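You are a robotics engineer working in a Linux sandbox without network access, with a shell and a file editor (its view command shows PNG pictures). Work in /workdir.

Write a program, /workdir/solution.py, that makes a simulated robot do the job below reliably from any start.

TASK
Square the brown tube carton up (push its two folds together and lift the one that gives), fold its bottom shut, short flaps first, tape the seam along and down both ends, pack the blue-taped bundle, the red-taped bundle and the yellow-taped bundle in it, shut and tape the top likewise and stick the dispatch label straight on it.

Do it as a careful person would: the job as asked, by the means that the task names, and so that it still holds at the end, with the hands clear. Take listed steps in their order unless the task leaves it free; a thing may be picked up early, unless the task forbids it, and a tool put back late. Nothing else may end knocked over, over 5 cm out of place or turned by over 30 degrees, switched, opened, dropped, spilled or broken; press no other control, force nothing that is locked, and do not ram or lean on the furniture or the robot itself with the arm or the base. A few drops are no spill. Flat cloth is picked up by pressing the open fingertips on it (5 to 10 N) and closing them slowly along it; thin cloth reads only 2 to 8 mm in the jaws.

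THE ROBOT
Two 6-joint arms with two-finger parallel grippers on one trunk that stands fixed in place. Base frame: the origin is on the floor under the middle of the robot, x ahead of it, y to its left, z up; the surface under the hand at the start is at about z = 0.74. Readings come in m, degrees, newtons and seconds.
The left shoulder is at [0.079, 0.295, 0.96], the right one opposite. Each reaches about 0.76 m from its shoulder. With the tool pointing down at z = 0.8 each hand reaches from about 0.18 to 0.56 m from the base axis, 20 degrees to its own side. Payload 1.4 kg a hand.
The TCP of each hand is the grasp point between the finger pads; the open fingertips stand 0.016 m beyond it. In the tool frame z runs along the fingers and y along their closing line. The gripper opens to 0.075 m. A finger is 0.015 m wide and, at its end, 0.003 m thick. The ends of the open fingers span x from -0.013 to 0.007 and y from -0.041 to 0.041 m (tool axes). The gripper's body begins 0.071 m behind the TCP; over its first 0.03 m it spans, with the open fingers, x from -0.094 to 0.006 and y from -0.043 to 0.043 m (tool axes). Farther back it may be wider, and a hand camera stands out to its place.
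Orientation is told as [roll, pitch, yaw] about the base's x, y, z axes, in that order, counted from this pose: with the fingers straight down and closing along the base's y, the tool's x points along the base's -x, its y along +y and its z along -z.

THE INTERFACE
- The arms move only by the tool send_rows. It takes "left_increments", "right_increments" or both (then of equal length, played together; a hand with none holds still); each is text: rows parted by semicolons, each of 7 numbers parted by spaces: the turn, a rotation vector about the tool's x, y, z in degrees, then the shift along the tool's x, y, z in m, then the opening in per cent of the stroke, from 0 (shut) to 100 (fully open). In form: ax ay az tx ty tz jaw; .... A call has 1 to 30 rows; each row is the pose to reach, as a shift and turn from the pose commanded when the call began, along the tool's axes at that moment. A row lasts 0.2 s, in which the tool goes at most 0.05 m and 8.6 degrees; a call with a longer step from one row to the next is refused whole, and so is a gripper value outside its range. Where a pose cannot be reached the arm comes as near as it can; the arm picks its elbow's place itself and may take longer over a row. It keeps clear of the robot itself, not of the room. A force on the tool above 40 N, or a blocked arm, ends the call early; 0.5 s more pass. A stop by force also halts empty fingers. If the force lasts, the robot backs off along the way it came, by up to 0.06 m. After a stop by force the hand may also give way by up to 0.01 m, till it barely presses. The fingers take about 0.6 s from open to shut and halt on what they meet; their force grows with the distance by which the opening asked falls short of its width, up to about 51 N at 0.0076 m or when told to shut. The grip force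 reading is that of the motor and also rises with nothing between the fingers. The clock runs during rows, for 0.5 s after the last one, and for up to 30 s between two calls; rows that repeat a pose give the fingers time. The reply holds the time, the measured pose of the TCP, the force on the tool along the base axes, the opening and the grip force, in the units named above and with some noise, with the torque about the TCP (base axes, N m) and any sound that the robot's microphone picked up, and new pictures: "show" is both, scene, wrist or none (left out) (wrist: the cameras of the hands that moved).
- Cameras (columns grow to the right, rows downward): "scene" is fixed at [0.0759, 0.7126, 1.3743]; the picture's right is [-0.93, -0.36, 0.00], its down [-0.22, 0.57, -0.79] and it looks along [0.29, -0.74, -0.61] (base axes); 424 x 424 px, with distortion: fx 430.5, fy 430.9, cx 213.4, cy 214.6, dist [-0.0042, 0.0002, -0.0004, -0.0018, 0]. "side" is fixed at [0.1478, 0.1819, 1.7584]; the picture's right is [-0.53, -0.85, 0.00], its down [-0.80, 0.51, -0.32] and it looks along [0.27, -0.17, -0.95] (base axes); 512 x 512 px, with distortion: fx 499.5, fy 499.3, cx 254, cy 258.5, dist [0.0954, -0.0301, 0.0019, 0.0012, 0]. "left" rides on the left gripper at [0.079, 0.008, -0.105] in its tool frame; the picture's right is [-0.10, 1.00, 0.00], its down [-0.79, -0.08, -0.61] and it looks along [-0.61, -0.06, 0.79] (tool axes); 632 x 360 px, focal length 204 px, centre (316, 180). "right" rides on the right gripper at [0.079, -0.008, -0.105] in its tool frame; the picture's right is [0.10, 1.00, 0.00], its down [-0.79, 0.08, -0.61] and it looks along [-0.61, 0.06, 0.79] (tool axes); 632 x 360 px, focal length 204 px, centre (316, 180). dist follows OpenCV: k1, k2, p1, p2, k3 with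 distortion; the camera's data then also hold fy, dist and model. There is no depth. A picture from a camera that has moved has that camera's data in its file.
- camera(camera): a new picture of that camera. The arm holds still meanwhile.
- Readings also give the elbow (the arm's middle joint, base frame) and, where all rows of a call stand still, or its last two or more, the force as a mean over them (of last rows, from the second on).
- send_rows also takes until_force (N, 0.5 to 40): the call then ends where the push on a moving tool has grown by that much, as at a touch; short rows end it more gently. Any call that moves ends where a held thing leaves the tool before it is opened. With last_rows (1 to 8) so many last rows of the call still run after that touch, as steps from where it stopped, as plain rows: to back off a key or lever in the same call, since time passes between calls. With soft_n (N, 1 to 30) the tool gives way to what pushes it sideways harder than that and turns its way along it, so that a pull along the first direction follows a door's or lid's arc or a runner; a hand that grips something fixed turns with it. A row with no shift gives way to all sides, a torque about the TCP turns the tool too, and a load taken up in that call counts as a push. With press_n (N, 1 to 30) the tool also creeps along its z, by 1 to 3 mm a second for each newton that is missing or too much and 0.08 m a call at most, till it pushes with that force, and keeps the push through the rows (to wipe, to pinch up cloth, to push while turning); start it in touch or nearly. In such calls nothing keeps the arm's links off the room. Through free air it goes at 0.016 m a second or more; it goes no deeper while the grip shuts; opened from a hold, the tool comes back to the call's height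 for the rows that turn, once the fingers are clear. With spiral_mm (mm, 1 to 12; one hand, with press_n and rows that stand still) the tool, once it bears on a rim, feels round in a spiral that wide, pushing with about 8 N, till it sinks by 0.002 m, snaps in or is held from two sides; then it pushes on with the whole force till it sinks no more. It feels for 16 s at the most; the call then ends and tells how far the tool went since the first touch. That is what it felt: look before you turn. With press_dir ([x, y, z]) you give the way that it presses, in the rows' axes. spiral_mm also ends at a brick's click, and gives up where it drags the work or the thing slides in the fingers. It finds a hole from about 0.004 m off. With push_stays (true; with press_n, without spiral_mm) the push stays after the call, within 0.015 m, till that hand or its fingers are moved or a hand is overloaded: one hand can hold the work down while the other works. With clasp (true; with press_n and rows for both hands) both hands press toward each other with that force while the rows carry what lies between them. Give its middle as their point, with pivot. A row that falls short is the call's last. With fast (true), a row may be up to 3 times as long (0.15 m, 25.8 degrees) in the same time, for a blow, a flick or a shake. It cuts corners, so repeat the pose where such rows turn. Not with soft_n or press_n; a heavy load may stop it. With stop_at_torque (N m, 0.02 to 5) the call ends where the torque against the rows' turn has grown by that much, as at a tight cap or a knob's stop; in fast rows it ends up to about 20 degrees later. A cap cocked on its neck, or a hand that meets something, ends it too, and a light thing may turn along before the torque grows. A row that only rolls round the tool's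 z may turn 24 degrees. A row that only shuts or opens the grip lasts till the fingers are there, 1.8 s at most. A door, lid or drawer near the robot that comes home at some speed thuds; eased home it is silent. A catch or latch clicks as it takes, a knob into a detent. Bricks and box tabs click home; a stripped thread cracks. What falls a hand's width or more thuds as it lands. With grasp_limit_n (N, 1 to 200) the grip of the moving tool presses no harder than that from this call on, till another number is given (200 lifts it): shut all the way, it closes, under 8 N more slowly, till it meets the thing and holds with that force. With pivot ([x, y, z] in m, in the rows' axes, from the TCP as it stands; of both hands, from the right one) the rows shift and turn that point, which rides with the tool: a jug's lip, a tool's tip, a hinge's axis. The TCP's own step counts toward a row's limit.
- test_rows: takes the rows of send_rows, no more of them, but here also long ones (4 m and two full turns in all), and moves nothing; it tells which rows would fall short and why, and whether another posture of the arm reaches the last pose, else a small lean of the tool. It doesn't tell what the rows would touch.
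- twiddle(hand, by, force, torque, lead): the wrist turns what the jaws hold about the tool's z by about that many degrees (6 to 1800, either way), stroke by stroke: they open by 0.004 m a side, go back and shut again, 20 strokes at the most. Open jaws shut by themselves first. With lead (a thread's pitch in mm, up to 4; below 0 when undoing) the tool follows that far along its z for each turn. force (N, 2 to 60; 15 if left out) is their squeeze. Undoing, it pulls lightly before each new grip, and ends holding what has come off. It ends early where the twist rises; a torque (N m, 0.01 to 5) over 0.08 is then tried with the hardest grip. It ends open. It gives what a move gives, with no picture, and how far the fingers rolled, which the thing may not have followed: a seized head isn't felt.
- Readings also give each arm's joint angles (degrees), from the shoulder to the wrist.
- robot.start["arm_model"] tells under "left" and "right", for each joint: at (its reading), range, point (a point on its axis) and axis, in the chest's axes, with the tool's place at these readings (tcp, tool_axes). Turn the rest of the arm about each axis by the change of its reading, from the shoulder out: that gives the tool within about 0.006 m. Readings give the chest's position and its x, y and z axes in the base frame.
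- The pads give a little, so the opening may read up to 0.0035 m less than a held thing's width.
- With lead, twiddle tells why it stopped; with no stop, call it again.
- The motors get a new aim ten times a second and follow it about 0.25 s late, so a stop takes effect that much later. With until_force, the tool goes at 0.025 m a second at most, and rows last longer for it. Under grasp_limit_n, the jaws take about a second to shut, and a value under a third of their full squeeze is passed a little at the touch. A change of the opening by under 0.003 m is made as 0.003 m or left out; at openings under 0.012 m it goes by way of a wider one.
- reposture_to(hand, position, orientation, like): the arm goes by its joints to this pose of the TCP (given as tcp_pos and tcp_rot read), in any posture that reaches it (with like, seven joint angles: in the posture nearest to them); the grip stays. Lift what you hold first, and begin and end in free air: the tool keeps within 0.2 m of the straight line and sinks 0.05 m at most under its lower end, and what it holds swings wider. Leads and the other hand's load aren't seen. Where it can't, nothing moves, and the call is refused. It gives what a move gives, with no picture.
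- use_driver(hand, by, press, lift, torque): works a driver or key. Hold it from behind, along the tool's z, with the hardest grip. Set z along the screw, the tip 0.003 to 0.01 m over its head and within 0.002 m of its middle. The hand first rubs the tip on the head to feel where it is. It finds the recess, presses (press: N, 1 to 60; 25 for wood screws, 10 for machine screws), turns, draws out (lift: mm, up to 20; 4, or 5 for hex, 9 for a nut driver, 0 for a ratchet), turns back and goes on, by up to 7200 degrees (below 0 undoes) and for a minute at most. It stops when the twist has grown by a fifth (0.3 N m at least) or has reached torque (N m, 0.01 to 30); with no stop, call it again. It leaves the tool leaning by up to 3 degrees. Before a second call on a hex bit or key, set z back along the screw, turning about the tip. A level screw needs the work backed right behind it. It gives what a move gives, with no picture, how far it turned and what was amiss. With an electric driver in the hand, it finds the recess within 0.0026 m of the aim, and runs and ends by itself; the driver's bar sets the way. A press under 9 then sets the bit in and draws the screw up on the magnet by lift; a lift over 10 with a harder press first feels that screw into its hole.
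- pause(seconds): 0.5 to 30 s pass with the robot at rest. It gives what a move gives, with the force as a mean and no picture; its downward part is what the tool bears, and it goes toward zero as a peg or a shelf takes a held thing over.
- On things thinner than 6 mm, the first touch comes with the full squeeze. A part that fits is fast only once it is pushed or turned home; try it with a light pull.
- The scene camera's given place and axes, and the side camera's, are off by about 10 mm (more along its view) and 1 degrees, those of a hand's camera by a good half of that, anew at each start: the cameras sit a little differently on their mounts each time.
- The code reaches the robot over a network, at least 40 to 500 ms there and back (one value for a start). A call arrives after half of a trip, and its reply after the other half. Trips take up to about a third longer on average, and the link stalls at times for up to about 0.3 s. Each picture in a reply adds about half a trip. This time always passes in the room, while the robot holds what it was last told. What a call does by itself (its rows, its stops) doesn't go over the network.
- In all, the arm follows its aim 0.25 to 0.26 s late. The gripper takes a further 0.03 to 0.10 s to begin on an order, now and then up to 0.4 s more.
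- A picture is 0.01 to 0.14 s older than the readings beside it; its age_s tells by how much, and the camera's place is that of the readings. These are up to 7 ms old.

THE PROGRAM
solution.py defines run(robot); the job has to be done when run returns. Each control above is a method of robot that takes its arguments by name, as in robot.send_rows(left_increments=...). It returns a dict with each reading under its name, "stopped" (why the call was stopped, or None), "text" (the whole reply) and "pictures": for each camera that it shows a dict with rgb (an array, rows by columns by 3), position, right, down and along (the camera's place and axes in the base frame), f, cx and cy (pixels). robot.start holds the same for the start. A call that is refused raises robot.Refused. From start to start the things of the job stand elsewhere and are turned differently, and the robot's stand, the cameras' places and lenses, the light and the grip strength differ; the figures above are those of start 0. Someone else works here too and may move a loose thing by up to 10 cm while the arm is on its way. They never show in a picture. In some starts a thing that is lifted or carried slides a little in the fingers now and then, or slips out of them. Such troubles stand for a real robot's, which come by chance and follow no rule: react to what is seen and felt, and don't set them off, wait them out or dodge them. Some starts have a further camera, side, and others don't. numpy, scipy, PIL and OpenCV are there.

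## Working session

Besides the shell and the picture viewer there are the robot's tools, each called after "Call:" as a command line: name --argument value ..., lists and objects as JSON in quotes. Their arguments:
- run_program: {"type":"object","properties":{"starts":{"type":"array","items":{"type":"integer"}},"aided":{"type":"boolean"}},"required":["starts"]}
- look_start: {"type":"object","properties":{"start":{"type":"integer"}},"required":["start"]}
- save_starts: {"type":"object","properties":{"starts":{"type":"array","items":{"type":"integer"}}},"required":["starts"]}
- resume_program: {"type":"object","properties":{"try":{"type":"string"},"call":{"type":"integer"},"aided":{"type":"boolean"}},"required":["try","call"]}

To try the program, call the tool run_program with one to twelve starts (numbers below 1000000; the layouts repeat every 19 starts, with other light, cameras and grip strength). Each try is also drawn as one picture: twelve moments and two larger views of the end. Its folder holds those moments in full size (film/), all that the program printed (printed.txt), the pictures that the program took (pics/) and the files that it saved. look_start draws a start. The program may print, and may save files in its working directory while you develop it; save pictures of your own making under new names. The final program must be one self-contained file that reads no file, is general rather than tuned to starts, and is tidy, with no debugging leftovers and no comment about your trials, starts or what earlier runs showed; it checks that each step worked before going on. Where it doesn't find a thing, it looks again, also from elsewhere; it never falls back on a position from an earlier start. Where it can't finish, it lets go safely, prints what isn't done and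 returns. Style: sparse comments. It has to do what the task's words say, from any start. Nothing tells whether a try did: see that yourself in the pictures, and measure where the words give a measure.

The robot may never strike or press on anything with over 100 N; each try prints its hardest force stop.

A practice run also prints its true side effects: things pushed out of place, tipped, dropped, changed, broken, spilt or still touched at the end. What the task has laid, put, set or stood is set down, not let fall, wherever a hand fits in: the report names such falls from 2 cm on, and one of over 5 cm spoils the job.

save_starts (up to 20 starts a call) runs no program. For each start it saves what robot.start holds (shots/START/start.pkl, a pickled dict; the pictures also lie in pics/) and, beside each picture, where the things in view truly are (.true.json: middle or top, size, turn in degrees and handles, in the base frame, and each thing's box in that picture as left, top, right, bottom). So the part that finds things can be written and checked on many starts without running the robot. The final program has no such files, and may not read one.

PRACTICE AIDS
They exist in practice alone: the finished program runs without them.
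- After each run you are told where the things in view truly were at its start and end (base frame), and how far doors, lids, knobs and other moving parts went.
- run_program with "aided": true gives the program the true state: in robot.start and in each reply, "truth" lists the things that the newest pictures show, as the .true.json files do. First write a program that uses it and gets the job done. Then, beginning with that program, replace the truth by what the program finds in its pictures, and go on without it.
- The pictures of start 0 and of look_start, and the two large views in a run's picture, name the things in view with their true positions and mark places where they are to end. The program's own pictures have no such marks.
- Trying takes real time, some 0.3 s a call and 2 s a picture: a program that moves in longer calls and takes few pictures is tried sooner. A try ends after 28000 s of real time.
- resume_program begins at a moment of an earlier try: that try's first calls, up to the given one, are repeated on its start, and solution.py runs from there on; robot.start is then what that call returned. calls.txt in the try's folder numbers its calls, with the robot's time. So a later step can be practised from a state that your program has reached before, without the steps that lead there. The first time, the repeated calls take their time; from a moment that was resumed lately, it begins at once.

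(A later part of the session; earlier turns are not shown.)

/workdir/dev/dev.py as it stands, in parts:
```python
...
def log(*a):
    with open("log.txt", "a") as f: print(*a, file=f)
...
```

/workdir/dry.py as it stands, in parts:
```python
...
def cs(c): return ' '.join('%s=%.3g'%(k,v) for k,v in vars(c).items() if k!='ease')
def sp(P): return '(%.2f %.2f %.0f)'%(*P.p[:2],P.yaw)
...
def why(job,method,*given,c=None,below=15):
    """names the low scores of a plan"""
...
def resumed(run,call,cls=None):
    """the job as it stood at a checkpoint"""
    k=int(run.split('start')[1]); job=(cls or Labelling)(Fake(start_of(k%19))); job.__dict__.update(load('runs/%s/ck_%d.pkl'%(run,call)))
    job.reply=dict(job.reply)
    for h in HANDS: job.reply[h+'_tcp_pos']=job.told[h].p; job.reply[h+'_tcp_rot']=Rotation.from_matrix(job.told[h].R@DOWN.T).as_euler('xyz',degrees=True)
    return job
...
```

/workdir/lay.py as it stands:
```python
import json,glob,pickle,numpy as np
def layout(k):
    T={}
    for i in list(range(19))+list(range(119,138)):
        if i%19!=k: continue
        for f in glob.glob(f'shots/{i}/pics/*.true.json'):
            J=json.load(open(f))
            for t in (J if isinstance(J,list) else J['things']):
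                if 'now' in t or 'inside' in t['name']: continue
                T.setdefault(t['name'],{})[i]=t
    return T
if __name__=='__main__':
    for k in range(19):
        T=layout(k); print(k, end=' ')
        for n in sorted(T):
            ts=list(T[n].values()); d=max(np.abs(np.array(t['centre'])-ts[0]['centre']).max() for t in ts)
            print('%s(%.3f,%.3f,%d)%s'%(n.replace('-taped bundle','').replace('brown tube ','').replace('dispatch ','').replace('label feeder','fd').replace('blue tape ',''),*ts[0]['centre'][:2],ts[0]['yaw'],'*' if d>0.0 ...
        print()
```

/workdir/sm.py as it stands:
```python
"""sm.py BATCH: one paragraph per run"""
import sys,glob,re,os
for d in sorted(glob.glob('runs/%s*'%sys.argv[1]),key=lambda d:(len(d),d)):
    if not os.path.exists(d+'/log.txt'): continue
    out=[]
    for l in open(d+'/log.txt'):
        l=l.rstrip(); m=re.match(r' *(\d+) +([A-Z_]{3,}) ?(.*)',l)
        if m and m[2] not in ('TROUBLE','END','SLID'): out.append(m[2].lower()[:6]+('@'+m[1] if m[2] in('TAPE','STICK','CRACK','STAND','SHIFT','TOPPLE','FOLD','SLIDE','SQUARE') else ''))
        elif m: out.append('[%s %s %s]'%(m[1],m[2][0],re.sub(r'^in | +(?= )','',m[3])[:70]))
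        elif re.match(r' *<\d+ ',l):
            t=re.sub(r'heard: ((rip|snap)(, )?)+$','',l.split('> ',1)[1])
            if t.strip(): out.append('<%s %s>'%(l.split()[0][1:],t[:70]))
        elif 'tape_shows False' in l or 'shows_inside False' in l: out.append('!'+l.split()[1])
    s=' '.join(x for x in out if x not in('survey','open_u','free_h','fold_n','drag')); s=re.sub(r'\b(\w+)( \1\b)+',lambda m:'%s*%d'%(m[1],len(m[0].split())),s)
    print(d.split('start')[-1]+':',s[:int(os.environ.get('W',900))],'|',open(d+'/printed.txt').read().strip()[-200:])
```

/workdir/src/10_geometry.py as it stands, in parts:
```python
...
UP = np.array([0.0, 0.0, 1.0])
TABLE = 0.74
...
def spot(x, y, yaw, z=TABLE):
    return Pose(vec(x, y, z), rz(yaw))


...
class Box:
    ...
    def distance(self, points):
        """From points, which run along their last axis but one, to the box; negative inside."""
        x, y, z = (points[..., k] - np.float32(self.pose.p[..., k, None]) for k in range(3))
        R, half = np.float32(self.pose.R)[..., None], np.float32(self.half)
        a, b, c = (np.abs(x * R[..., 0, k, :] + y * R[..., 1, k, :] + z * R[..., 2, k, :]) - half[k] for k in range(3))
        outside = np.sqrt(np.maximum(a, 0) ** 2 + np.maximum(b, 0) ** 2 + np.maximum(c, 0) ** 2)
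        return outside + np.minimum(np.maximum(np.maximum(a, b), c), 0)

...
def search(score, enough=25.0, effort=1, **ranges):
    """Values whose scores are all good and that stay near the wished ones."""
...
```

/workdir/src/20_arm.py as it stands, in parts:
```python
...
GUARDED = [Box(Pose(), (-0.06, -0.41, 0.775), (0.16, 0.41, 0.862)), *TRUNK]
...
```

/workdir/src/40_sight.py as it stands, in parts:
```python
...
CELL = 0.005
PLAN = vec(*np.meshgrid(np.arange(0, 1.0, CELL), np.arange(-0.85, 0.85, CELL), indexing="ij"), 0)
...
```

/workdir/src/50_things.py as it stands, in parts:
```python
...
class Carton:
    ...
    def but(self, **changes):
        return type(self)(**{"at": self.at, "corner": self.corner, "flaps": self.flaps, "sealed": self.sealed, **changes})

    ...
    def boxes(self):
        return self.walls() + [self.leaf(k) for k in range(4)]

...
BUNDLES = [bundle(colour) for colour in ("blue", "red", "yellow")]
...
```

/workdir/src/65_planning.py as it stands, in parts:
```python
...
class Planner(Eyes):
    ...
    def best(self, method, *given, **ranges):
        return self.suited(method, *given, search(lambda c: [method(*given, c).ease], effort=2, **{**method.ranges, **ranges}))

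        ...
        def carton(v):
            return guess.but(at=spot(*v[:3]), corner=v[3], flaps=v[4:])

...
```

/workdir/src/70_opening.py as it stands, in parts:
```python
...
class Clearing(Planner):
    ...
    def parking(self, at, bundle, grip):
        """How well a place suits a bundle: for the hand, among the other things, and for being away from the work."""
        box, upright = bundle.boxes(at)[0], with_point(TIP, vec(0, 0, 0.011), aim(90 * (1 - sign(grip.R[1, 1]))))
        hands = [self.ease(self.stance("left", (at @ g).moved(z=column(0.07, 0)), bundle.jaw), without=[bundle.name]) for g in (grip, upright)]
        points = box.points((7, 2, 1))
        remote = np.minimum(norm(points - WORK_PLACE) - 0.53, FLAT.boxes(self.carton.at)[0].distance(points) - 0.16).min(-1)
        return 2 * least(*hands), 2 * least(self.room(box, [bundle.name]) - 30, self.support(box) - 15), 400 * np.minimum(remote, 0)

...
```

```bash
cd /workdir; W=700 python3 sm.py 145 | cut -c1-900; python3 th.py 145 | cut -c1-260
```

```text
76: park*3 slide@104 crack@120 square@145 stand@165 [169 T stand: the carton is not where it was] stand@190 crease [209 T crease: the carton is not where it was] spread crease*2 haul trap roll_i haul flatte tape@345 turn_g lay_ta slide@442 topple@456 stand@472 put_in <509 the left forearm leant on something, up to 5 N> <510 the left forearm leant on something, up to 5 N> put_in*2 spread crease*2 trap roll_i haul flatte tape@675 lay_ta <718 left hand out of reach, approached as far as the arm can: row 8 (row 8> [718 T move: a move was cut short (out of reach)] stick@757 take_l lay_la wipe finish turn_g [822 E t=1511 cpu=250 MB=255] | 
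78: park*3 slide@112 crack@127 square@155 <167 stopped in row 26 (right hand): the held thing left the tool; the comm> stand@178 crease <199 the left wrist leant on something, up to 9 N> <200 the left wrist leant on something, up to 5 N> crease trap roll_i haul flatte tape@284 turn_g lay_ta [381 T lay_tape: the tape does not run along the seam and down both ends] tape@390 lay_ta slide@466 topple@480 stand@502 put_in*3 crease*2 trap roll_i haul flatte tape@683 lay_ta stick@763 take_l lay_la wipe finish turn_g [828 E t=1524 cpu=186 MB=278] | 
79: park*3 slide@86 slide@101 crack@114 square@140 stand@160 spread crease*2 trap roll_i haul flatte tape@280 [280 T tape: the carton leaves no room for the gun] haul tape@308 turn_g lay_ta slide@421 topple@435 stand@451 put_in*3 crease <542 the left wrist leant on something, up to 5 N> crease trap roll_i haul flatte tape@634 lay_ta stick@714 slide@714 take_l lay_la wipe finish turn_g [801 E t=1413 cpu=249 MB=296] | 
81: park*3 slide@104 crack@119 square@146 stand@165 crease <186 the left wrist leant on something, up to 6 N> <187 the left wrist leant on something, up to 5 N> crease trap roll_i haul flatte tape@271 turn_g lay_ta topple@367 stand@383 put_in*3 crease*2 trap roll_i haul flatte tape@567 lay_ta stick@646 take_l lay_la wipe finish turn_g [712 E t=1419 cpu=166 MB=226] | 
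83: park*3 slide@102 crack@117 square@143 stand@162 crease*2 trap roll_i haul flatte tape@267 turn_g lay_ta topple@365 stand@381 put_in*3 spread crease*2 trap roll_i haul flatte tape@586 lay_ta [666 T lay_tape: the tape does not run along the seam and down both ends] tape@675 lay_ta [751 T lay_tape: the tape does not run along the seam and down both ends] tape@760 lay_ta [838 T lay_tape: the tape does not run along the seam and down both ends] tape@847 lay_ta [923 T lay_tape: the tape does not run along the seam and down both ends] tape@932 lay_ta [1008 T lay_tape: the tape does not run along the seam and down both ends] tape@1017 lay_ta [1093 T lay_tape: the tape does not run along the seam and | TROUBLE close the tape does not run along the seam and down both ends
84: park*3 slide@110 crack@125 square@150 stand@170 crease spread crease haul trap roll_i haul flatte tape@310 turn_g lay_ta slide@407 topple@421 stand@443 put_in*3 spread crease*2 trap roll_i haul flatte haul*2 tape@683 lay_ta [769 T lay_tape: the tape does not run along the seam and down both ends] tape@777 lay_ta stick@857 take_l lay_la wipe finish turn_g [922 E t=1508 cpu=256 MB=277] | 
85: park*3 slide@85 crack@101 [101 T stand_by: there is no room for the arms] slide@109 crack@122 slide@150 crack@164 slide@191 slide@205 crack@218 slide@243 slide@257 crack@270 slide@295 slide@309 crack@322 slide@347 slide@369 slide@382 slide@395 slide@408 slide@421 crack@434 slide@461 slide@475 slide@488 crack@501 slide@527 slide@541 slide@554 crack@567 [581 T crack: the fingertip has missed the flap's rim] crack@590 slide@614 slide@628 crack@641 slide@666 slide@680 crack@693 [707 T crack: the fingertip has missed the flap's rim] crack@716 slide@742 slide@756 crack@769 slide@795 crack@809 slide@838 crack@852 [867 T crack: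 the fingertip has missed the flap's rim] crack@876 slide@904 slide@918 c | TROUBLE square_up the fingertip has missed the flap's rim
86: park*3 slide@102 crack@118 square@142 stand@161 crease <181 the left wrist leant on something, up to 4 N> crease trap roll_i haul flatte tape@276 lay_ta topple@357 stand@379 put_in*3 crease*2 trap roll_i haul flatte tape@566 lay_ta [646 T lay_tape: the tape does not run along the seam and down both ends] tape@654 lay_ta [729 T lay_tape: the tape does not run along the seam and down both ends] tape@737 turn_g lay_ta stick@828 take_l lay_la wipe finish turn_g [894 E t=1637 cpu=193 MB=251] | 
87: park*3 slide@102 slide@117 crack@130 square@154 stand@174 crease [196 T crease: a short flap has caught on a long one] spread*2 crease*2 haul [277 T haul: the carton has not followed] trap roll_i haul flatte tape@367 turn_g lay_ta slide@477 topple@491 stand@507 put_in <552 the left forearm leant on something, up to 5 N> put_in*2 <580 the left forearm leant on something, up to 14 N | stopped in row 2 (le> [580 T move: a move was cut short (stopped in row 2 (left hand): the arm] put_in crease*2 trap roll_i haul flatte tape@711 lay_ta stick@791 take_l lay_la wipe finish turn_g [865 E t=1598 cpu=213 MB=252] | 
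88: park*3 slide@104 crack@120 square@146 stand@165 crease <185 the left wrist leant on something, up to 6 N> <186 the left wrist leant on something, up to 5 N> crease trap roll_i haul flatte tape@280 lay_ta slide@362 topple@376 stand@392 put_in [427 S blue bundle [-8. -1. 10.] w38.1 -> [-6. -4. 16.] w35.7] put_in*2 crease*2 trap roll_i haul flatte tape@575 lay_ta stick@656 take_l <664 stopped in row 1 (right hand): the force on the tool passed its limit > [664 T take_label: a move was cut short (stopped in row 1 (right hand): the f] take_l*2 lay_la wipe finish [731 E t=1224 cpu=170 MB=252] | 
89: <1 head pan, tilt: [-16.4, 61.1]> <2 head pan, tilt: [-16.4, 61.1]> <5 head pan, tilt: [-16.4, 61.1]> <6 head pan, tilt: [-16.4, 61.1]> <8 head pan, tilt: [-16.4, 61.1]> <10 head pan, tilt: [-16.4, 61.1]> <12 head pan, tilt: [-16.4, 61.1]> <14 head pan, tilt: [-16.4, 61.1]> <16 head pan, tilt: [-16.4, 61.1]> <18 head pan, tilt: [-16.4, 61.1]> <20 head pan, tilt: [-16.4, 61.1]> <22 head pan, tilt: [-16.4, 61.1]> <24 head pan, tilt: [-16.4, 61.1]> <27 head pan, tilt: [-16.4, 61.1]> <29 head pan, tilt: [-16.4, 61.1]> <31 head pan, tilt: [-16.4, 61.1]> <33 head pan, tilt: [-16.4, 61.1]> <35 head pan, tilt: [-16.4, 61.1]> <37 head pan, tilt: [-16.4, 61.1]> <39 head pan, tilt: [-16.4, 61.1]> <41 h | 
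90: park*3 slide@105 crack@121 square@148 stand@168 crease*2 trap roll_i haul flatte tape@273 lay_ta slide@353 topple@367 stand@389 put_in*3 spread*2 crease*2 trap roll_i haul flatte tape@606 lay_ta stick@688 take_l lay_la wipe finish [739 E t=1475 cpu=181 MB=255] | 
76@372 BU(0.402 -0.005 154.2) sg-5 H17/17 y1 rr >9 r y1 H12/12 r y-5 r r y-1 H-1/5 rr rr y7 r r H17/18 y10 r y12 r r y9 s True
76@686 up(0.403 -0.054 138.9) sg+6 H16/17 r y-11 r r y-6 H14/14 r y-8 r r y-5 T H-1/5 rr rr y-2 rr r H13/15 y1 r y3 r r y3 sr s True
78@311 BU(0.467 -0.055 155.4) sg+5 H16/16 y-8 rr >4 r y-8 H13/12 r y-13 r r y-8 H0/9 rr rr y-11 r r H16/15 y-13 r y-12 y-16 s False
78@400 BU(0.462 -0.047 155.1) sg-0 H15/15 y-10 rr r y-6 H12/12 r y-13 r r y-8 H-1/6 rr rr y-4 r r H16/16 y-7 r y-6 r r y-10 s True
78@694 up(0.467 -0.072 147.2) sg-9 H16/16 r y6 r r y7 H14/14 rr y9 r r y6 H-0/10 rr rr y0 rr H14/14 y-1 r y3 r r y-1 s True
79@340 BU(0.448 0.098 165.1) sg+0 H17/14 y-11 >9 y-11 >6 >6 y-20 >6 y-7 r r y-3 >7 r y-10 >5 H13/13 r r y-7 r H-0/6 y-4 rr rr r r H17/17 r r r s True
79@645 up(0.455 0.080 167.6) sg-6 H17/16 r y-2 r y1 H14/14 r y1 r r y0 H-0/7 rr rr y-3 rr H15/16 y-7 r y1 r rsr y-6 s True
81@298 BU(0.454 -0.049 156.8) sg-5 H16/14 r y3 r >17 y1 r H13/12 r y-5 r r y-1 r H-3/9 rr rr y1 r r H15/16 y2 r y6 r r y3 s True
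81@578 up(0.475 -0.090 148.1) sg-5 H15/16 r y4 r r y6 H14/13 r y1 rr r y4 H-2/10 rrr rr y5 r r H15/14 y1 r y7 r r y1 srsr s True
83@295 BU(0.459 -0.061 153.9) sg+2 H16/16 y-4 r >9 r y-5 H13/13 r y-13 r r y-9 H-1/7 rr rr y-5 rr r H15/16 y-8 r y-7 r y-10 s True
83@597 up(0.474 -0.063 150.3) sg+3 H16/16 r y-5 r r y-3 H14/13 r y-6 r r y-5 r H-1/7 y-11 sr H14/13 y-12 sr y-7 r y-10 s False
83@685 up(0.473 -0.062 150.4) sg+2 H13/14 r y-3 r r y-3 H13/13 r y-8 r r y-4 r H-1/8 y-10 s H14/14 y-12 r y-6 r y-11 s False
83@770 up(0.473 -0.062 150.3) sg+3 H14/13 r y-3 r r y-2 H13/12 y-8 srr y-6 H-1/11 y-11 s H14/15 y-13 y-8 y-13 False
83@857 up(0.473 -0.062 150.3) sg+3 H13/13 r y-3 r r y-2 H12/13 r y-10 r r y-5 H-1/8 y-12 s H14/14 y-12 r y-8 y-12 s False
83@942 up(0.474 -0.061 150.4) sg+1 H14/13 r y-2 r r y-2 H14/12 r y-8 r r y-4 H-0/9 y-9 s H14/13 y-11 r y-6 r y-9 s False
83@1027 up(0.472 -0.062 150.3) sg+3 H14/13 r y-4 r r y-2 H14/13 r y-10 r r y-6 r H-1/7 y-11 s H15/14 y-13 r y-7 y-12 s False
83@1112 up(0.472 -0.062 150.3) sg+3 H15/13 r y-3 r r y-3 H13/13 r y-8 r r y-6 r H-1/9 y-12 s H14/14 y-14 r y-8 y-13 s False
83@1196 up(0.473 -0.060 150.5) sg-0 H14/12 r y-4 r r y-2 H13/13 r y-6 r r y-6 H-0/9 y-10 s H14/15 y-13 r y-5 r y-9 s False
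84@337 BU(0.402 -0.021 152.4) sg-10 H17/15 r y3 r >5 r y2 H13/12 r y-4 r r y0 H-0/6 rrr rr y2 r r H16/16 y-1 r y4 r y1 s True
84@694 up(0.421 0.006 147.3) sg+0 H16/15 rr y-9 r r y-6 H14/12 r y-6 r r y-9 H-0/4 rr rr y-15 r r H5/4 y-18 y-17 y-18 s False
84@787 up(0.421 0.007 147.9) sg-3 H15/15 rr y-8 r r y-5 H14/13 r y-4 r r y-9 r H-0/5 rr rr y-11 rr H14/15 y-10 r y-2 r r y-9 sr s True
86@287 BU(0.450 -0.076 150.9) sg+2 H15/15 y4 rr >14 y4 H13/12 r y1 r r y2 H0/8 r rr y-2 rr r H16/16 y-5 r y-4 r r y-6 s True
86@577 up(0.446 -0.085 136.0) sg+6 H16/16 r y-4 r r y-1 H14/14 r y2 r r y-3 H-0/6 r rr y-8 r H4/7 y-12 sr y-8 >6 y-10 s False
86@664 up(0.448 -0.089 136.4) sg+4 H15/15 r y-4 r r y-3 H14/12 r y1 r r y-3 H-0/9 r rr y-7 r H4/5 y-12 y-9 y-10 s False
86@763 up(0.449 -0.089 136.4) sg+6 H15/13 r y-5 r r y-2 H13/13 r y-1 r r y-4 H-0/8 rr rr y-8 rr r H14/15 y-9 r y-10 r y-10 s True
87@408 BU(0.495 -0.003 158.2) sg-7 H15/15 r y0 >6 r y1 r >5 H13/13 r y-1 r r y0 H-0/9 r rr y3 rr H15/16 y-1 r y1 rr y-4 s True
87@722 up(0.486 0.024 158.8) sg-6 H14/13 r y1 r y2 H13/12 r y4 r r y3 H-1/5 r rr y0 r r H14/16 y-3 r y1 r r y-3 s True
88@292 BU(0.397 -0.126 146.1) sg-9 H18/17 r y3 r r y5 H13/13 r y0 r r y4 r H-1/5 rr rr y7 rr H15/16 y5 r y13 r r y9 s True
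88@587 up(0.409 -0.164 123.2) sg-2 H15/15 rr y-6 r r y-3 H13/14 rr y-3 r r y-3 r H-1/8 rr rr y3 r r H14/15 y2 r y9 r rsr y6 s True
89@445 BU(0.399 -0.098 136.2) sg-2 H18/18 r y3 r r y4 H14/13 r y0 r r y-2 H-0/7 r rr y-4 rr r H14/14 y-7 r y-8 r r y-6 s True
89@784 up(0.383 -0.185 123.6) sg-1 H15/16 r y-5 r r y-3 H14/14 r y-3 y-4 H-1/10 sr r y-4 H13/14 y-11 s y-5 y-6 False
89@875 up(0.383 -0.184 124.1) sg-1 H14/15 r y-6 r r y-4 H13/13 r y-3 r r y-5 H-0/9 rr rr y-8 r r H15/14 y-9 r y-6 r rsr y-6 s True
90@284 BU(0.396 -0.188 137.0) sg-10 H17/18 y3 r r y4 H13/14 r y1 r r y4 H-2/10 r rr y12 rr H13/15 y11 r y16 r r y14 s True
90@618 up(0.387 -0.127 122.6) sg-5 H15/17 r y5 r r y8 H14/15 r y8 r r y5 H-1/5 rr rr y6 rr r H9/10 y8 r y14 r rsr y13 s True
```

```bash
cd /workdir && ./rg 145_start83 597 660 190 | grep -v "plan \|rows" | head -75; ls runs/145_start83/o_06*
```

```text
 597 grip tape gun [2.8 -0.9 -3.4 -0.4 1.1 -0.3] share 0.59 n 115 est [0.447 -0.471 0.8] true(0.459 -0.465 0.793 43.0) tilt 0
 597 LAY_TAPE t=1033
 600 L[275 402 985.1] f[-0.3 -0.1 0.7] r2 w74.8 gun(656 -145 1000 -20)
 605 inspect True C(0.474 -0.063 150.3) c88 f[85 50 84 51] share [0.6] n 320 true(0.448 -0.130 0.792 151.0)
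 606 grip tape gun [0. -0.9 0. -0.1 -0.5 -0.4] share 0.56 n 109 est [0.641 -0.154 0.999] true(0.656 -0.145 1.000 -20.0) tilt 92
 607 sight_gun 0.0026512998802048645 
 608 L[421 -33 906.8] f[1. -0.7 -1.3] r3 w74.8 r(512 -11 765 62)
 609 L[410 -25 872.9] f[0.5 -0.3 -4.7] r4 w74.8 bt60 ft61 lt88 rt88
 610 L[409 -22 860.4] f[0.9 -0.4 -7.8] r8 w56.0 bt74 ft76
 611 L[408 -22 850.1] f[0.9 -0.6 -10.] r9 w43.7 bt85 ft86 lt90 rt90
 612 L[409 -20 844.8] f[2.8 -2. -12.7] r13 w33.9 bt90 ft90
 613 L[408 -23 844.1] f[5.1 -3.4 -15.7] r17 w26.3 
 614 L[407 -21 842.8] f[2.4 -1.5 -15.5] r16 w26.3 
 615 true [-153 -7 -47] h74 n[0 0] | est [-151 -4 -47] h75 | f[0.1 -0.4 -0.3] l[88 7 -3] [-2.7 0.1 -15.3] r[-2.4 -1.2 -3.5] 
 616 true [-136 -5 -49] h74 n[0 0] | est [-133 -3 -50] h75 | f[1.1 -0.1 -0.5] l[88 7 -3] [-2.7 0.1 -15.4] r[3.1 2. -4.7] 
 <617 heard: rip
 617 true [-135 -5 -49] h75 n[0 0] | est [-128 -4 -52] h76 | f[5.2 -1.2 -1.9] l[88 7 -3] [-2.7 0.1 -15.4] r[-5.2 0.1 -3.] 
 <618 heard: rip
 618 true [-137 -3 -36] h74 n[0 0] | est [-127 -2 -38] h76 | f[5.9 0.8 0.7] l[88 7 -3] [-2.7 0.1 -15.4] r[-3.8 2.5 -6.2] 
 <619 heard: rip
 619 true [-135 -3 -18] h75 n[0 0] | est [-128 -2 -19] h76 | f[5.8 0.3 0.5] l[88 7 -3] [-2.7 0.1 -15.4] r[-4.7 -0.1 -5.6] 
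 620 true [-136 -5 -9] h73 n[1 0] | est [-140 -3 -10] h74 | f[1.5 -0.1 -0.6] l[88 7 -3] [-2.7 0.1 -15.4] r[-4.6 -2. -2.8] 
 621 L[405 -22 843.1] f[1.1 -0.8 -14.1] r13 w26.0 
 622 true [-133 -7 12] h74 n[0 0] | est [-137 -3 12] h75 | f[0.4 1. 0.4] l[89 7 -2] [-1.3 0.2 -13.9] r[0.1 0.7 -5.2] 
 623 true [-129 -8 25] h73 n[0 -1] | est [-131 -5 25] h74 | f[0.3 0.3 -0.6] l[89 7 -2] [-1.3 0.2 -13.9] r[-3. -1.4 -3.9] 
 624 true [-113 -6 23] h73 n[1 -1] | est [-115 -3 22] h74 | f[0. 0.1 -0.7] l[89 7 -2] [-1.3 0.2 -13.9] r[-2.7 -2.3 -3.6] 
 <625 heard: rip
 625 true [-103 -5 11] h73 n[0 0] | est [-106 -2 9] h74 | f[0. 0.1 -0.9] l[89 7 -2] [-1.3 0.2 -13.9] r[-0.5 0.1 -4.2] 
 626 true [-103 -6 10] h73 n[1 1] | est [-102 -3 5] h74 | f[0.3 -0.3 -7.8] l[89 7 -2] [-1.3 0.2 -13.9] r[-0.1 1.6 5.1] 
 <627 heard: rip
 627 true [-61 -5 10] h72 n[1 1] | est [-62 -1 6] h73 | f[0.6 0.2 -6.6] l[89 7 -2] [-1.3 0.2 -13.9] r[-4. -2. 2.] 
 <628 heard: rip
 628 true [-22 -5 10] h69 n[1 1] | est [-22 -1 5] h71 | f[0.5 0.1 -6.9] l[89 7 -2] [-1.3 0.2 -13.9] r[-1.5 -0.7 4.4] 
 629 L[410 -26 888.8] f[-1.3 1. 1.8] r2 w25.8 
 630 L[510 15 883.1] f[-0.6 0.9 1.2] r7 w0.0 
 633 inspect True C(0.473 -0.057 151.0) c88 f[90 90 90 91] share [0.56, 0.64] n 223 true(0.448 -0.130 0.792 151.0)
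 <634 heard: rip
 634 true [-21 -11 11] h69 n[0 1] | est [-20 -2 5] h71 | f[0. -1. -8.5] l[16 -75 38] [1. -0.5 1.2] r[0.7 2.6 1.9] 
 635 true [25 -10 11] h60 n[1 1] | est [23 -2 5] h61 | f[0.1 0.1 -7.2] l[16 -75 38] [1. -0.4 1.2] r[-1.3 -0.8 3.7] 
 636 true [63 -11 10] h47 n[1 1] | est [62 -2 3] h49 | f[-1.2 -1.2 -8.6] l[16 -75 38] [0.9 -0.4 1.1] r[-0.3 -0.7 2.4] 
 <637 heard: snap, rip
 637 true [98 -11 11] h37 n[1 1] | est [94 -3 4] h39 | f[-0.2 0.1 -7.] l[16 -75 38] [0.8 -0.3 0.9] r[-1. 0.7 2.8] 
 638 L[478 -38 843.7] f[0.8 -1.9 -6.7] r9 w0.0 
 639 L[476 -36 840.6] f[-1.7 0.5 -14.3] r13 w0.0 
 640 true [108 -12 20] h33 n[2 0] | est [103 -5 14] h35 | f[-0.6 -0.8 -8.3] l[21 -14 5] [1.5 0.5 -14.6] r[-0. 0.9 6.] 
 641 true [115 -15 22] h33 n[0 -1] | est [108 -7 18] h35 | f[0.6 1. -1.2] l[21 -14 5] [1.5 0.5 -14.6] r[-0.1 -0.7 -3.3] 
 642 true [142 -9 17] h31 n[0 0] | est [133 -2 15] h32 | f[0.3 0.9 0.3] l[21 -14 5] [1.5 0.5 -14.6] r[-1.5 2.7 -3.1] 
 643 true [154 -11 6] h29 n[0 0] | est [146 -4 3] h30 | f[0.6 1.3 0.8] l[21 -14 5] [1.5 0.5 -14.6] r[-2. 2.4 -2.1] 
 644 true [154 -10 -9] h29 n[0 -1] | est [144 -3 -11] h30 | f[-0. 0.5 -0.1] l[21 -14 5] [1.5 0.5 -14.6] r[0.3 -0.7 -2.6] 
 645 true [136 -9 -5] h28 n[1 0] | est [126 -2 -7] h29 | f[-0.4 0.4 -0.5] l[21 -14 5] [1.5 0.5 -14.6] r[0.3 -1.3 -3.6] 
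 <646 heard: snap, rip
 646 true [135 -7 -9] h27 n[2 1] | est [122 1 -9] h28 | f[-5. 0.2 -0.2] l[21 -14 5] [1.6 0.4 -14.4] r[3.6 4.2 -1.1] 
 <647 heard: rip
 647 true [135 -10 -21] h27 n[2 1] | est [122 -1 -22] h28 | f[-5.4 0. -0.4] l[21 -14 5] [1.6 0.4 -14.4] r[5.2 1.4 -1.] 
 648 true [135 -10 -47] h27 n[2 1] | est [122 -1 -47] h28 | f[-6.3 -0.7 -1.1] l[21 -14 5] [1.6 0.4 -14.4] r[4.4 0.3 -2.3] 
 649 true [134 -16 -47] h41 n[2 0] | est [122 -7 -48] h42 | f[-4. 0.7 0.1] l[21 -14 5] [1.6 0.4 -14.4] r[3.9 -0.9 -10.8] 
 <650 heard: snap
 650 true [137 -16 -47] h50 n[1 0] | est [122 -7 -47] h50 | f[-4.4 0.2 -0.9] l[21 -14 5] [1.6 0.4 -14.4] r[6.9 0.1 -1.3] 
 651 true [142 -16 -47] h51 n[0 -1] | est [136 -9 -48] h52 | f[0.4 0.7 0.2] l[21 -14 5] [1.6 0.4 -14.4] r[-0.3 -0.7 -6.8] 
 652 true [179 -12 -45] h56 n[0 -1] | est [171 -5 -45] h57 | f[0.9 2.1 1.2] l[21 -14 5] [1.6 0.4 -14.4] r[-0.3 0.3 -6.2] 
 653 L[479 -37 884.8] f[-0.1 1. 1.2] r2 w0.0 
 657 R[411 -527 750.8] f[0.2 0.2 -2.] r3 w21.8 gun(459 -468 771 42)
 658 R[411 -530 747.5] f[0.3 0.2 -2.4] r3 w21.8 
 659 R[410 -529 743.9] f[-0.1 0. -1.6] r1 w52.9 
 660 R[409 -527 802.0] f[-0.3 -0.2 0.3] r2 w52.9 
runs/145_start83/o_0605.jpg
runs/145_start83/o_0606.jpg
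runs/145_start83/o_0633.jpg
runs/145_start83/o_0663.jpg
runs/145_start83/o_0666.jpg
runs/145_start83/o_0675.jpg
runs/145_start83/o_0680.jpg
runs/145_start83/o_0685.jpg
runs/145_start83/o_0693.jpg
runs/145_start83/o_0694.jpg
```

```bash
cd /workdir && ./rg 145_start85 80 205 210 "^ *[0-9]* [LR]\[" | head -70
```

```text
 85 check red bundle True (0.502 0.467 -20.3) true(0.506 0.466 0.758 -109.0)
 85 PARK blue bundle t=136
 85 plan taking 33 [facing=0.109 lean=0.13] 0.1s
 85 == square_up
 85 OPEN_UP t=136
 85 plan squaring -29 [left_tilt=-21.5 left_camera=-0.374 right_tilt=0.0856 right_camera=1 lean=30] 0.5s
 85 plan cracking -49 [end=-0.985 pin_at=-0.0212 pin_turn=-0.000437 pin_tilt=7.81 camera=-0.375 swing=0.186 lean=43.9] 0.9s
 85 plan grasping 6 [facing=-0.508 lean=18.2 along=0.0387 bend=21.2 slant=-0.0115] 0.1s
 85 spot (0.366 0.242 -80.6) -5 12.3s
 85 SLIDE (0.366 0.242 -80.6) t=136
 85 plan sliding 9 [left_along=-0.0273 left_yaw=-96 left_lean=15.1 right_along=0.00807 right_yaw=61.2 right_lean=16.8] 0.6s
 93 inspect True L(0.245 -0.208 -90.3) c3 f[0 0 0 0] share [0.99] n 384 true(0.253 -0.202 0.742 -90.0)
 101 inspect True L(0.375 0.236 -83.8) c5 f[0 7 1 1] share [0.71] n 539 true(0.375 0.238 0.742 -83.0)
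 101 OPEN_UP t=180
 101 plan squaring -8 [left_tilt=16.3 left_camera=-0.879 right_tilt=7.39 right_camera=0.111 lean=33.2] 0.5s
 101 plan cracking -10 [end=0.906 pin_at=-0.00288 pin_turn=33.5 pin_tilt=8.66 camera=0.639 swing=-27.1 lean=42.9] 0.9s
 101 plan grasping 20 [facing=0.577 lean=41.1 along=-0.0168 bend=20.1 slant=-0.541] 0.1s
 101 spot (0.369 0.243 -81.4) -4 12.1s
 101 CRACK t=180
 101 plan cracking -10 [end=0.906 pin_at=-0.00288 pin_turn=33.5 pin_tilt=8.66 camera=0.639 swing=-27.1 lean=42.9] 0.8s
 101 TROUBLE in stand_by: there is no room for the arms
 101 FREE_HANDS t=180
 109 locate None L(0.373 0.235 -84.5) c-0 f[3 2 -3 -1] share [0.47, 0.7, 0.74, 0.75, 0.74, 0.68, 0.75, 0.75] n 596 true(0.375 0.238 0.742 -83.0)
 109 OPEN_UP t=204
 109 plan squaring -9 [left_tilt=14.2 left_camera=-0.45 right_tilt=6.9 right_camera=0.628 lean=32.3] 0.5s
 109 plan cracking -13 [end=0.236 pin_at=-0.00145 pin_turn=28.5 pin_tilt=8.7 camera=0.213 swing=-21.2 lean=43.4] 0.9s
 109 plan grasping 19 [facing=1 lean=44.1 along=-0.0164 bend=20.1 slant=-0.538] 0.1s
 109 spot (0.356 0.299 -75.2) -4 13.3s
 109 SLIDE (0.356 0.299 -75.2) t=204
 109 plan sliding 8 [left_along=0.000975 left_yaw=-43.5 left_lean=15.5 right_along=-0.0171 right_yaw=48.3 right_lean=22.6] 0.5s
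 115 inspect True L(0.375 0.237 -84.0) c4 f[3 1 -3 -1] share [0.67] n 480 true(0.375 0.238 0.742 -83.0)
 122 inspect True L(0.364 0.297 -76.7) c5 f[4 0 -6 -9] share [0.81] n 538 true(0.363 0.297 0.742 -76.0)
 122 OPEN_UP t=244
 122 plan squaring -5 [left_tilt=12.8 left_camera=-0.214 right_tilt=25 right_camera=0.723 lean=33.2] 0.6s
 122 plan cracking 1 [end=1 pin_at=0.000739 pin_turn=20 pin_tilt=8.7 camera=-1 swing=-42 lean=38.7] 0.9s
 122 plan grasping 22 [facing=0.687 lean=36.4 along=-0.0295 bend=20.4 slant=-0.424] 0.1s
 122 spot (0.354 0.302 -76.4) -4 13.6s
 122 CRACK t=244
 122 plan cracking 1 [end=1 pin_at=0.000739 pin_turn=20 pin_tilt=8.7 camera=-1 swing=-42 lean=38.7] 0.9s
 129 inspect True L(0.357 0.294 -76.7) c3 f[4 -1 -6 -9] share [0.81] n 459 true(0.363 0.297 0.742 -76.0)
 150 inspect True L(0.316 0.321 -70.8) c3 f[3 2 -6 -8] share [0.91] n 528 true(0.317 0.324 0.742 -70.0)
 150 OPEN_UP t=300
 150 plan squaring -24 [left_tilt=0.092 left_camera=-0.907 right_tilt=24.7 right_camera=0.621 lean=30.8] 0.5s
 150 spot (0.372 0.240 -80.6) -3 8.6s
 150 SLIDE (0.372 0.240 -80.6) t=300
 150 plan sliding 12 [left_along=-0.00169 left_yaw=-48.8 left_lean=14.7 right_along=-0.0197 right_yaw=58.7 right_lean=24.8] 0.5s
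 157 inspect True L(0.321 0.324 -71.2) c4 f[4 2 -5 -7] share [0.74] n 446 true(0.317 0.324 0.742 -70.0)
 164 inspect True L(0.379 0.246 -79.8) c4 f[4 -3 -7 -4] share [0.76] n 556 true(0.374 0.247 0.742 -79.0)
 164 OPEN_UP t=329
 164 plan squaring -10 [left_tilt=16.7 left_camera=-1 right_tilt=16.7 right_camera=0.305 lean=29.6] 0.5s
 164 plan cracking -5 [end=0.686 pin_at=-0.00631 pin_turn=36 pin_tilt=8.43 camera=-0.89 swing=-38 lean=37.4] 0.9s
 164 plan grasping 22 [facing=0.0433 lean=33.6 along=-0.0126 bend=20.7 slant=-0.201] 0.1s
 164 spot (0.369 0.242 -81.4) -3 13.3s
 164 CRACK t=329
 164 plan cracking -5 [end=0.686 pin_at=-0.00631 pin_turn=36 pin_tilt=8.43 camera=-0.89 swing=-38 lean=37.4] 0.8s
 171 inspect True L(0.369 0.243 -79.5) c3 f[3 -3 -7 -4] share [0.87] n 506 true(0.374 0.247 0.742 -79.0)
 191 inspect True L(0.349 0.286 -80.3) c4 f[3 -4 -6 -6] share [0.89] n 554 true(0.353 0.289 0.742 -79.0)
 191 OPEN_UP t=385
 191 plan squaring -18 [left_tilt=6.1 left_camera=-0.157 right_tilt=19.1 right_camera=0.957 lean=30.1] 0.5s
 191 spot (0.355 0.234 -76.2) -3 8.9s
 191 SLIDE (0.355 0.234 -76.2) t=385
 191 plan sliding 10 [left_along=0.000527 left_yaw=-47.4 left_lean=15.1 right_along=-0.0123 right_yaw=52.1 right_lean=20.9] 0.5s
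 198 inspect True L(0.357 0.289 -80.2) c5 f[3 -1 -6 -6] share [0.76] n 513 true(0.353 0.289 0.742 -79.0)
 205 inspect True L(0.356 0.242 -74.1) c4 f[3 2 -4 -9] share [0.76] n 545 true(0.354 0.242 0.742 -73.0)
 205 OPEN_UP t=414
 205 plan squaring -13 [left_tilt=-0.3 left_camera=-1 right_tilt=14 right_camera=1 lean=29.3] 0.5s
 205 plan cracking -6 [end=0.784 pin_at=0.00471 pin_turn=-0.2 pin_tilt=9 camera=-0.179 swing=-42 lean=37.7] 0.9s
 205 plan grasping 22 [facing=0.816 lean=36.1 along=-0.0207 bend=20.2 slant=-0.705] 0.1s
 205 spot (0.355 0.298 -75.5) -3 12.5s
 205 SLIDE (0.355 0.298 -75.5) t=414
```

```bash
cd /workdir && cat > t5.py <<'EOF'
from dry import *
for run,call in (('145_start85',85),('142_start66',None)):
    if call is None:
        import re
        call=int([l for l in open('runs/%s/log.txt'%run) if 'OPEN_UP' in l][0].split()[0])
    job=resumed(run,call); job.boxes['trunk']=GUARDED
    print(sp(job.carton.at), {n:sp(p) for n,p in job.at.items()}, {h:o.round(1) for h,o in job.offset.items()})
    print([ (b.pose.p.round(2), b.half.round(2)) for b in job.boxes['walls']], job.table.pose.p.round(3), job.table.half.round(3))
    for at in (spot(0.366,0.242,-80.6), spot(0.33,0.1,-90), spot(0.36,0.15,-85)):
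        c=job.carton.but(at=at)
        print(sp(at), why(job,job.squaring,c), '|', why(job,job.cracking,c))
EOF
./py t5.py; grep -m3 " spot " runs/142_start66/log.txt runs/145_start8[89]/log.txt runs/14[01]*_start{9,28,47}/log.txt
```

```text
(0.25 -0.21 -91) {'carton': '(0.25 -0.21 -91)', 'tape gun': '(0.33 -0.60 4)', 'blue bundle': '(0.38 -0.02 -7)', 'red bundle': '(0.50 0.47 -20)', 'yellow bundle': '(0.42 0.67 -66)', 'label': '(0.51 -0.44 -3)', 'leaflet': '(0.55 -0.12 -2)'} {'left': array([ 0.5,  0.3,  0.5, -0.1, -2. ,  3.7]), 'right': array([-1.3, -0.2, -0.5,  2. ,  0.1, -2.3])}
[(array([ 1.3 , -0.32,  0.74]), array([0.55, 2.  , 1.  ])), (array([ 0.46, -1.32,  0.74]), array([0.51, 2.  , 1.  ]))] [ 0.477 -0.302  0.74 ] [0.376 0.528 1.   ]
(0.37 0.24 -81) squaring -5 1:R.0-blue0@0=-4 1:L.13-red0@4=1 4:room-blue@0=3 3:Rreach@0=5 | cracking -2 1:R.10-blue0@3=0 1:R.5-leaflet0@2=2 3:room-blue@0=2 1:Lreach@0=6
(0.33 0.10 -90) squaring -27 4:room-blue@0=-27 1:L.13-table@4=11 | cracking -27 3:room-blue@0=-27 1:Lreach@0=-15 2:Lreach@0=-15 1:L.23-leaflet0@0=-10
(0.36 0.15 -85) squaring -27 4:room-blue@0=-27 1:L.23-red0@4=6 1:L.17-table@4=11 | cracking -27 3:room-blue@0=-27 1:Lreach@0=-17 2:Lreach@0=-17 1:R.23-leaflet0@2=-14
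(0.24 -0.21 -91) {'carton': '(0.24 -0.21 -91)', 'tape gun': '(0.33 -0.60 4)', 'blue bundle': '(0.39 0.50 -22)', 'red bundle': '(0.40 0.58 -21)', 'yellow bundle': '(0.41 0.68 159)', 'label': '(0.51 -0.44 -2)', 'leaflet': '(0.72 -0.06 -0)'} {'left': array([ 0.3,  0.4,  0.3,  0.1, -2.1,  2.7]), 'right': array([-1.2, -0.3, -0.1,  2. ,  0.1, -2.1])}
[(array([ 1.33, -0.3 ,  0.74]), array([0.51, 2.  , 1.  ])), (array([ 0.47, -1.32,  0.74]), array([0.51, 2.  , 1.  ]))] [ 0.472 -0.298  0.74 ] [0.372 0.528 1.   ]
(0.37 0.24 -81) squaring -1 1:L.13-blue0@4=1 3:Rreach@0=10 1:L.23-red0@4=11 1:L.17-table@4=12 | cracking 20 
(0.33 0.10 -90) squaring 12 1:L.17-table@4=12 | cracking 23 
(0.36 0.15 -85) squaring 12 1:L.17-table@4=12 | cracking 18 
runs/142_start66/log.txt: 101   spot (0.465 -0.004 -97.8) 12 12.9s
runs/142_start66/log.txt: 120   spot (0.460 0.000 -102.6) 12 12.7s
runs/142_start66/log.txt: 134   spot (0.484 0.000 -93.9) 12 13.6s
runs/145_start88/log.txt: 104   spot (0.357 0.099 -83.5) 12 12.0s
runs/145_start88/log.txt: 165   spot (0.384 -0.037 103.6) 20 11.7s
runs/145_start88/log.txt: 238   spot (0.400 -0.134 147.0) 26 12.3s
runs/145_start89/log.txt: 102   spot (0.349 0.093 -86.3) 12 13.1s
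runs/145_start89/log.txt: 165   spot (0.377 0.023 98.3) 19 13.5s
runs/145_start89/log.txt: 253   spot (0.398 -0.093 149.1) 18 12.1s
runs/141_start47/log.txt: 126   spot (0.344 0.092 -88.3) 12 9.9s
runs/141_start47/log.txt: 191   spot (0.392 -0.037 103.0) 36 10.2s
runs/141_start47/log.txt: 265   spot (0.369 -0.195 137.9) 25 9.2sgrep: runs/14[01]*_start9/log.txt: No such file or directory
grep: runs/14[01]*_start28/log.txt: No such file or directory
```

View /workdir/runs/145_start83/o_0605.jpg

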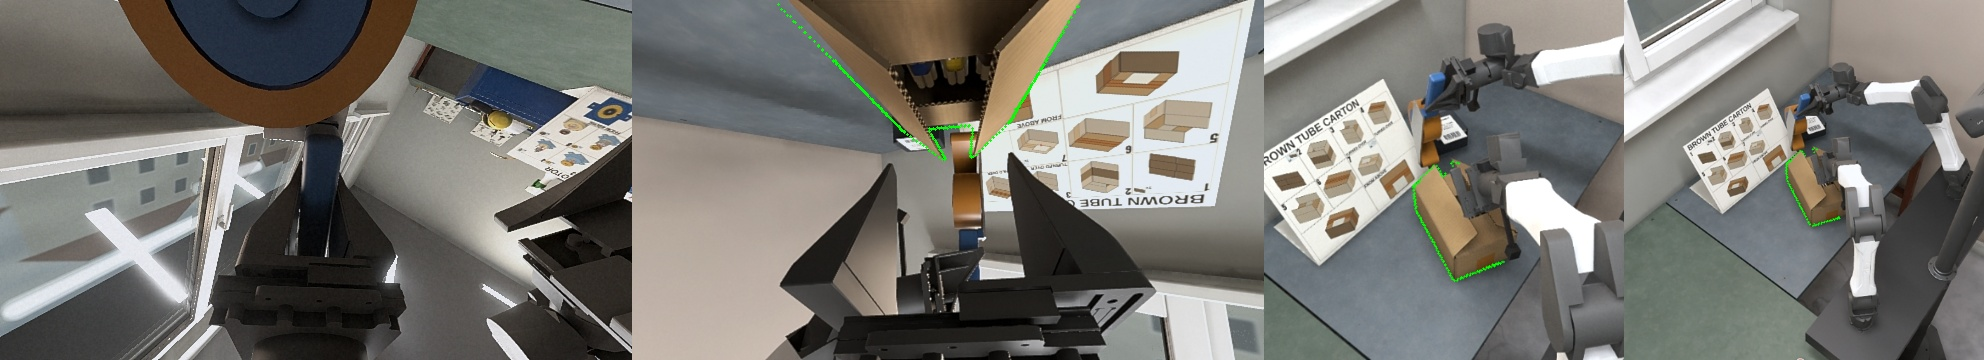

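```bash
cd /workdir && ./rg 145_start85 40 86 200 "^ *[0-9]* [LR]\[" | head -40; cat > t5.py <<'EOF'
from dry import *
job=resumed('145_start85',85); job.boxes['trunk']=GUARDED
b=BUNDLES[0]; m=job.best(job.taking,job.at[b.name],b,job.carton)
c=search(lambda c: job.parking(spot(c.x, c.y, c.yaw), b, m.grip), 12, 2, x=(0.2, 0.42, 0.6, 2), y=(0.1, 0.7, 0.75, 2), yaw=(-180, 0, 180, 0))
print(cs(c), job.parking(spot(c.x,c.y,c.yaw),b,m.grip), job.parking(job.at[b.name],b,m.grip))
f=job.footing; im=np.uint8(np.clip(128+f*1500,0,255)); im=cv2.cvtColor(im,cv2.COLOR_GRAY2BGR)
for n,g in job.boxes.items():
    if n in('walls','trunk'): continue
    for bx in g:
        d=bx.distance((PLAN+UP*(TABLE+0.01)).reshape(-1,3)).reshape(f.shape); im[d<0.003]=(0,0,255)
cv2.imwrite('v/a.png',cv2.resize(im[::-1,::-1],None,fx=3,fy=3,interpolation=0)); print(PLAN[0,0],PLAN[-1,-1],CELL)
EOF
./py t5.py
```

```text
 49 == clear_table
 49 PARK yellow bundle t=86
 49 plan taking 101 [facing=1 lean=7.17e-06] 0.1s
 49 plan taking 101 [facing=1 lean=7.54e-06] 0.0s
 55 check yellow bundle True (0.440 0.207 48.6) true(0.444 0.207 0.758 140.0)
 60 grip yellow bundle [-0.6 0.3 1.3 -0. -3. -0.1] share 0.76 n 71 est [0.442 0.208 0.783] true(0.446 0.207 0.785 139.0) tilt 0
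 68 check yellow bundle True (0.421 0.668 -66.5) true(0.424 0.667 0.758 25.0)
 68 PARK red bundle t=113
 68 plan taking 29 [facing=0.832 lean=-0.438] 0.1s
 68 plan taking 29 [facing=0.832 lean=-0.445] 0.0s
 72 check red bundle True (0.376 0.064 -1.0) true(0.380 0.065 0.758 -90.0)
 77 grip red bundle [-0.1 0.7 0.9 -0.1 -1.9 0.1] share 0.72 n 69 est [0.377 0.064 0.783] true(0.381 0.065 0.784 -90.0) tilt 0
 85 check red bundle True (0.502 0.467 -20.3) true(0.506 0.466 0.758 -109.0)
 85 PARK blue bundle t=136
 85 plan taking 33 [facing=0.109 lean=0.13] 0.1s
 85 == square_up
 85 OPEN_UP t=136
 85 plan squaring -29 [left_tilt=-21.5 left_camera=-0.374 right_tilt=0.0856 right_camera=1 lean=30] 0.5s
 85 plan cracking -49 [end=-0.985 pin_at=-0.0212 pin_turn=-0.000437 pin_tilt=7.81 camera=-0.375 swing=0.186 lean=43.9] 0.9s
 85 plan grasping 6 [facing=-0.508 lean=18.2 along=0.0387 bend=21.2 slant=-0.0115] 0.1s
 85 spot (0.366 0.242 -80.6) -5 12.3s
 85 SLIDE (0.366 0.242 -80.6) t=136
 85 plan sliding 9 [left_along=-0.0273 left_yaw=-96 left_lean=15.1 right_along=0.00807 right_yaw=61.2 right_lean=16.8] 0.6s
x=0.319 y=0.695 yaw=-68.2 (array([12.772]), np.float64(-2.6145204925007035), np.float64(0.0)) (array([83.993]), np.float64(51.88835045692102), np.float64(-195.3935633703943))
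[ 0.   -0.85  0.  ] [0.995 0.845 0.   ] 0.005
```

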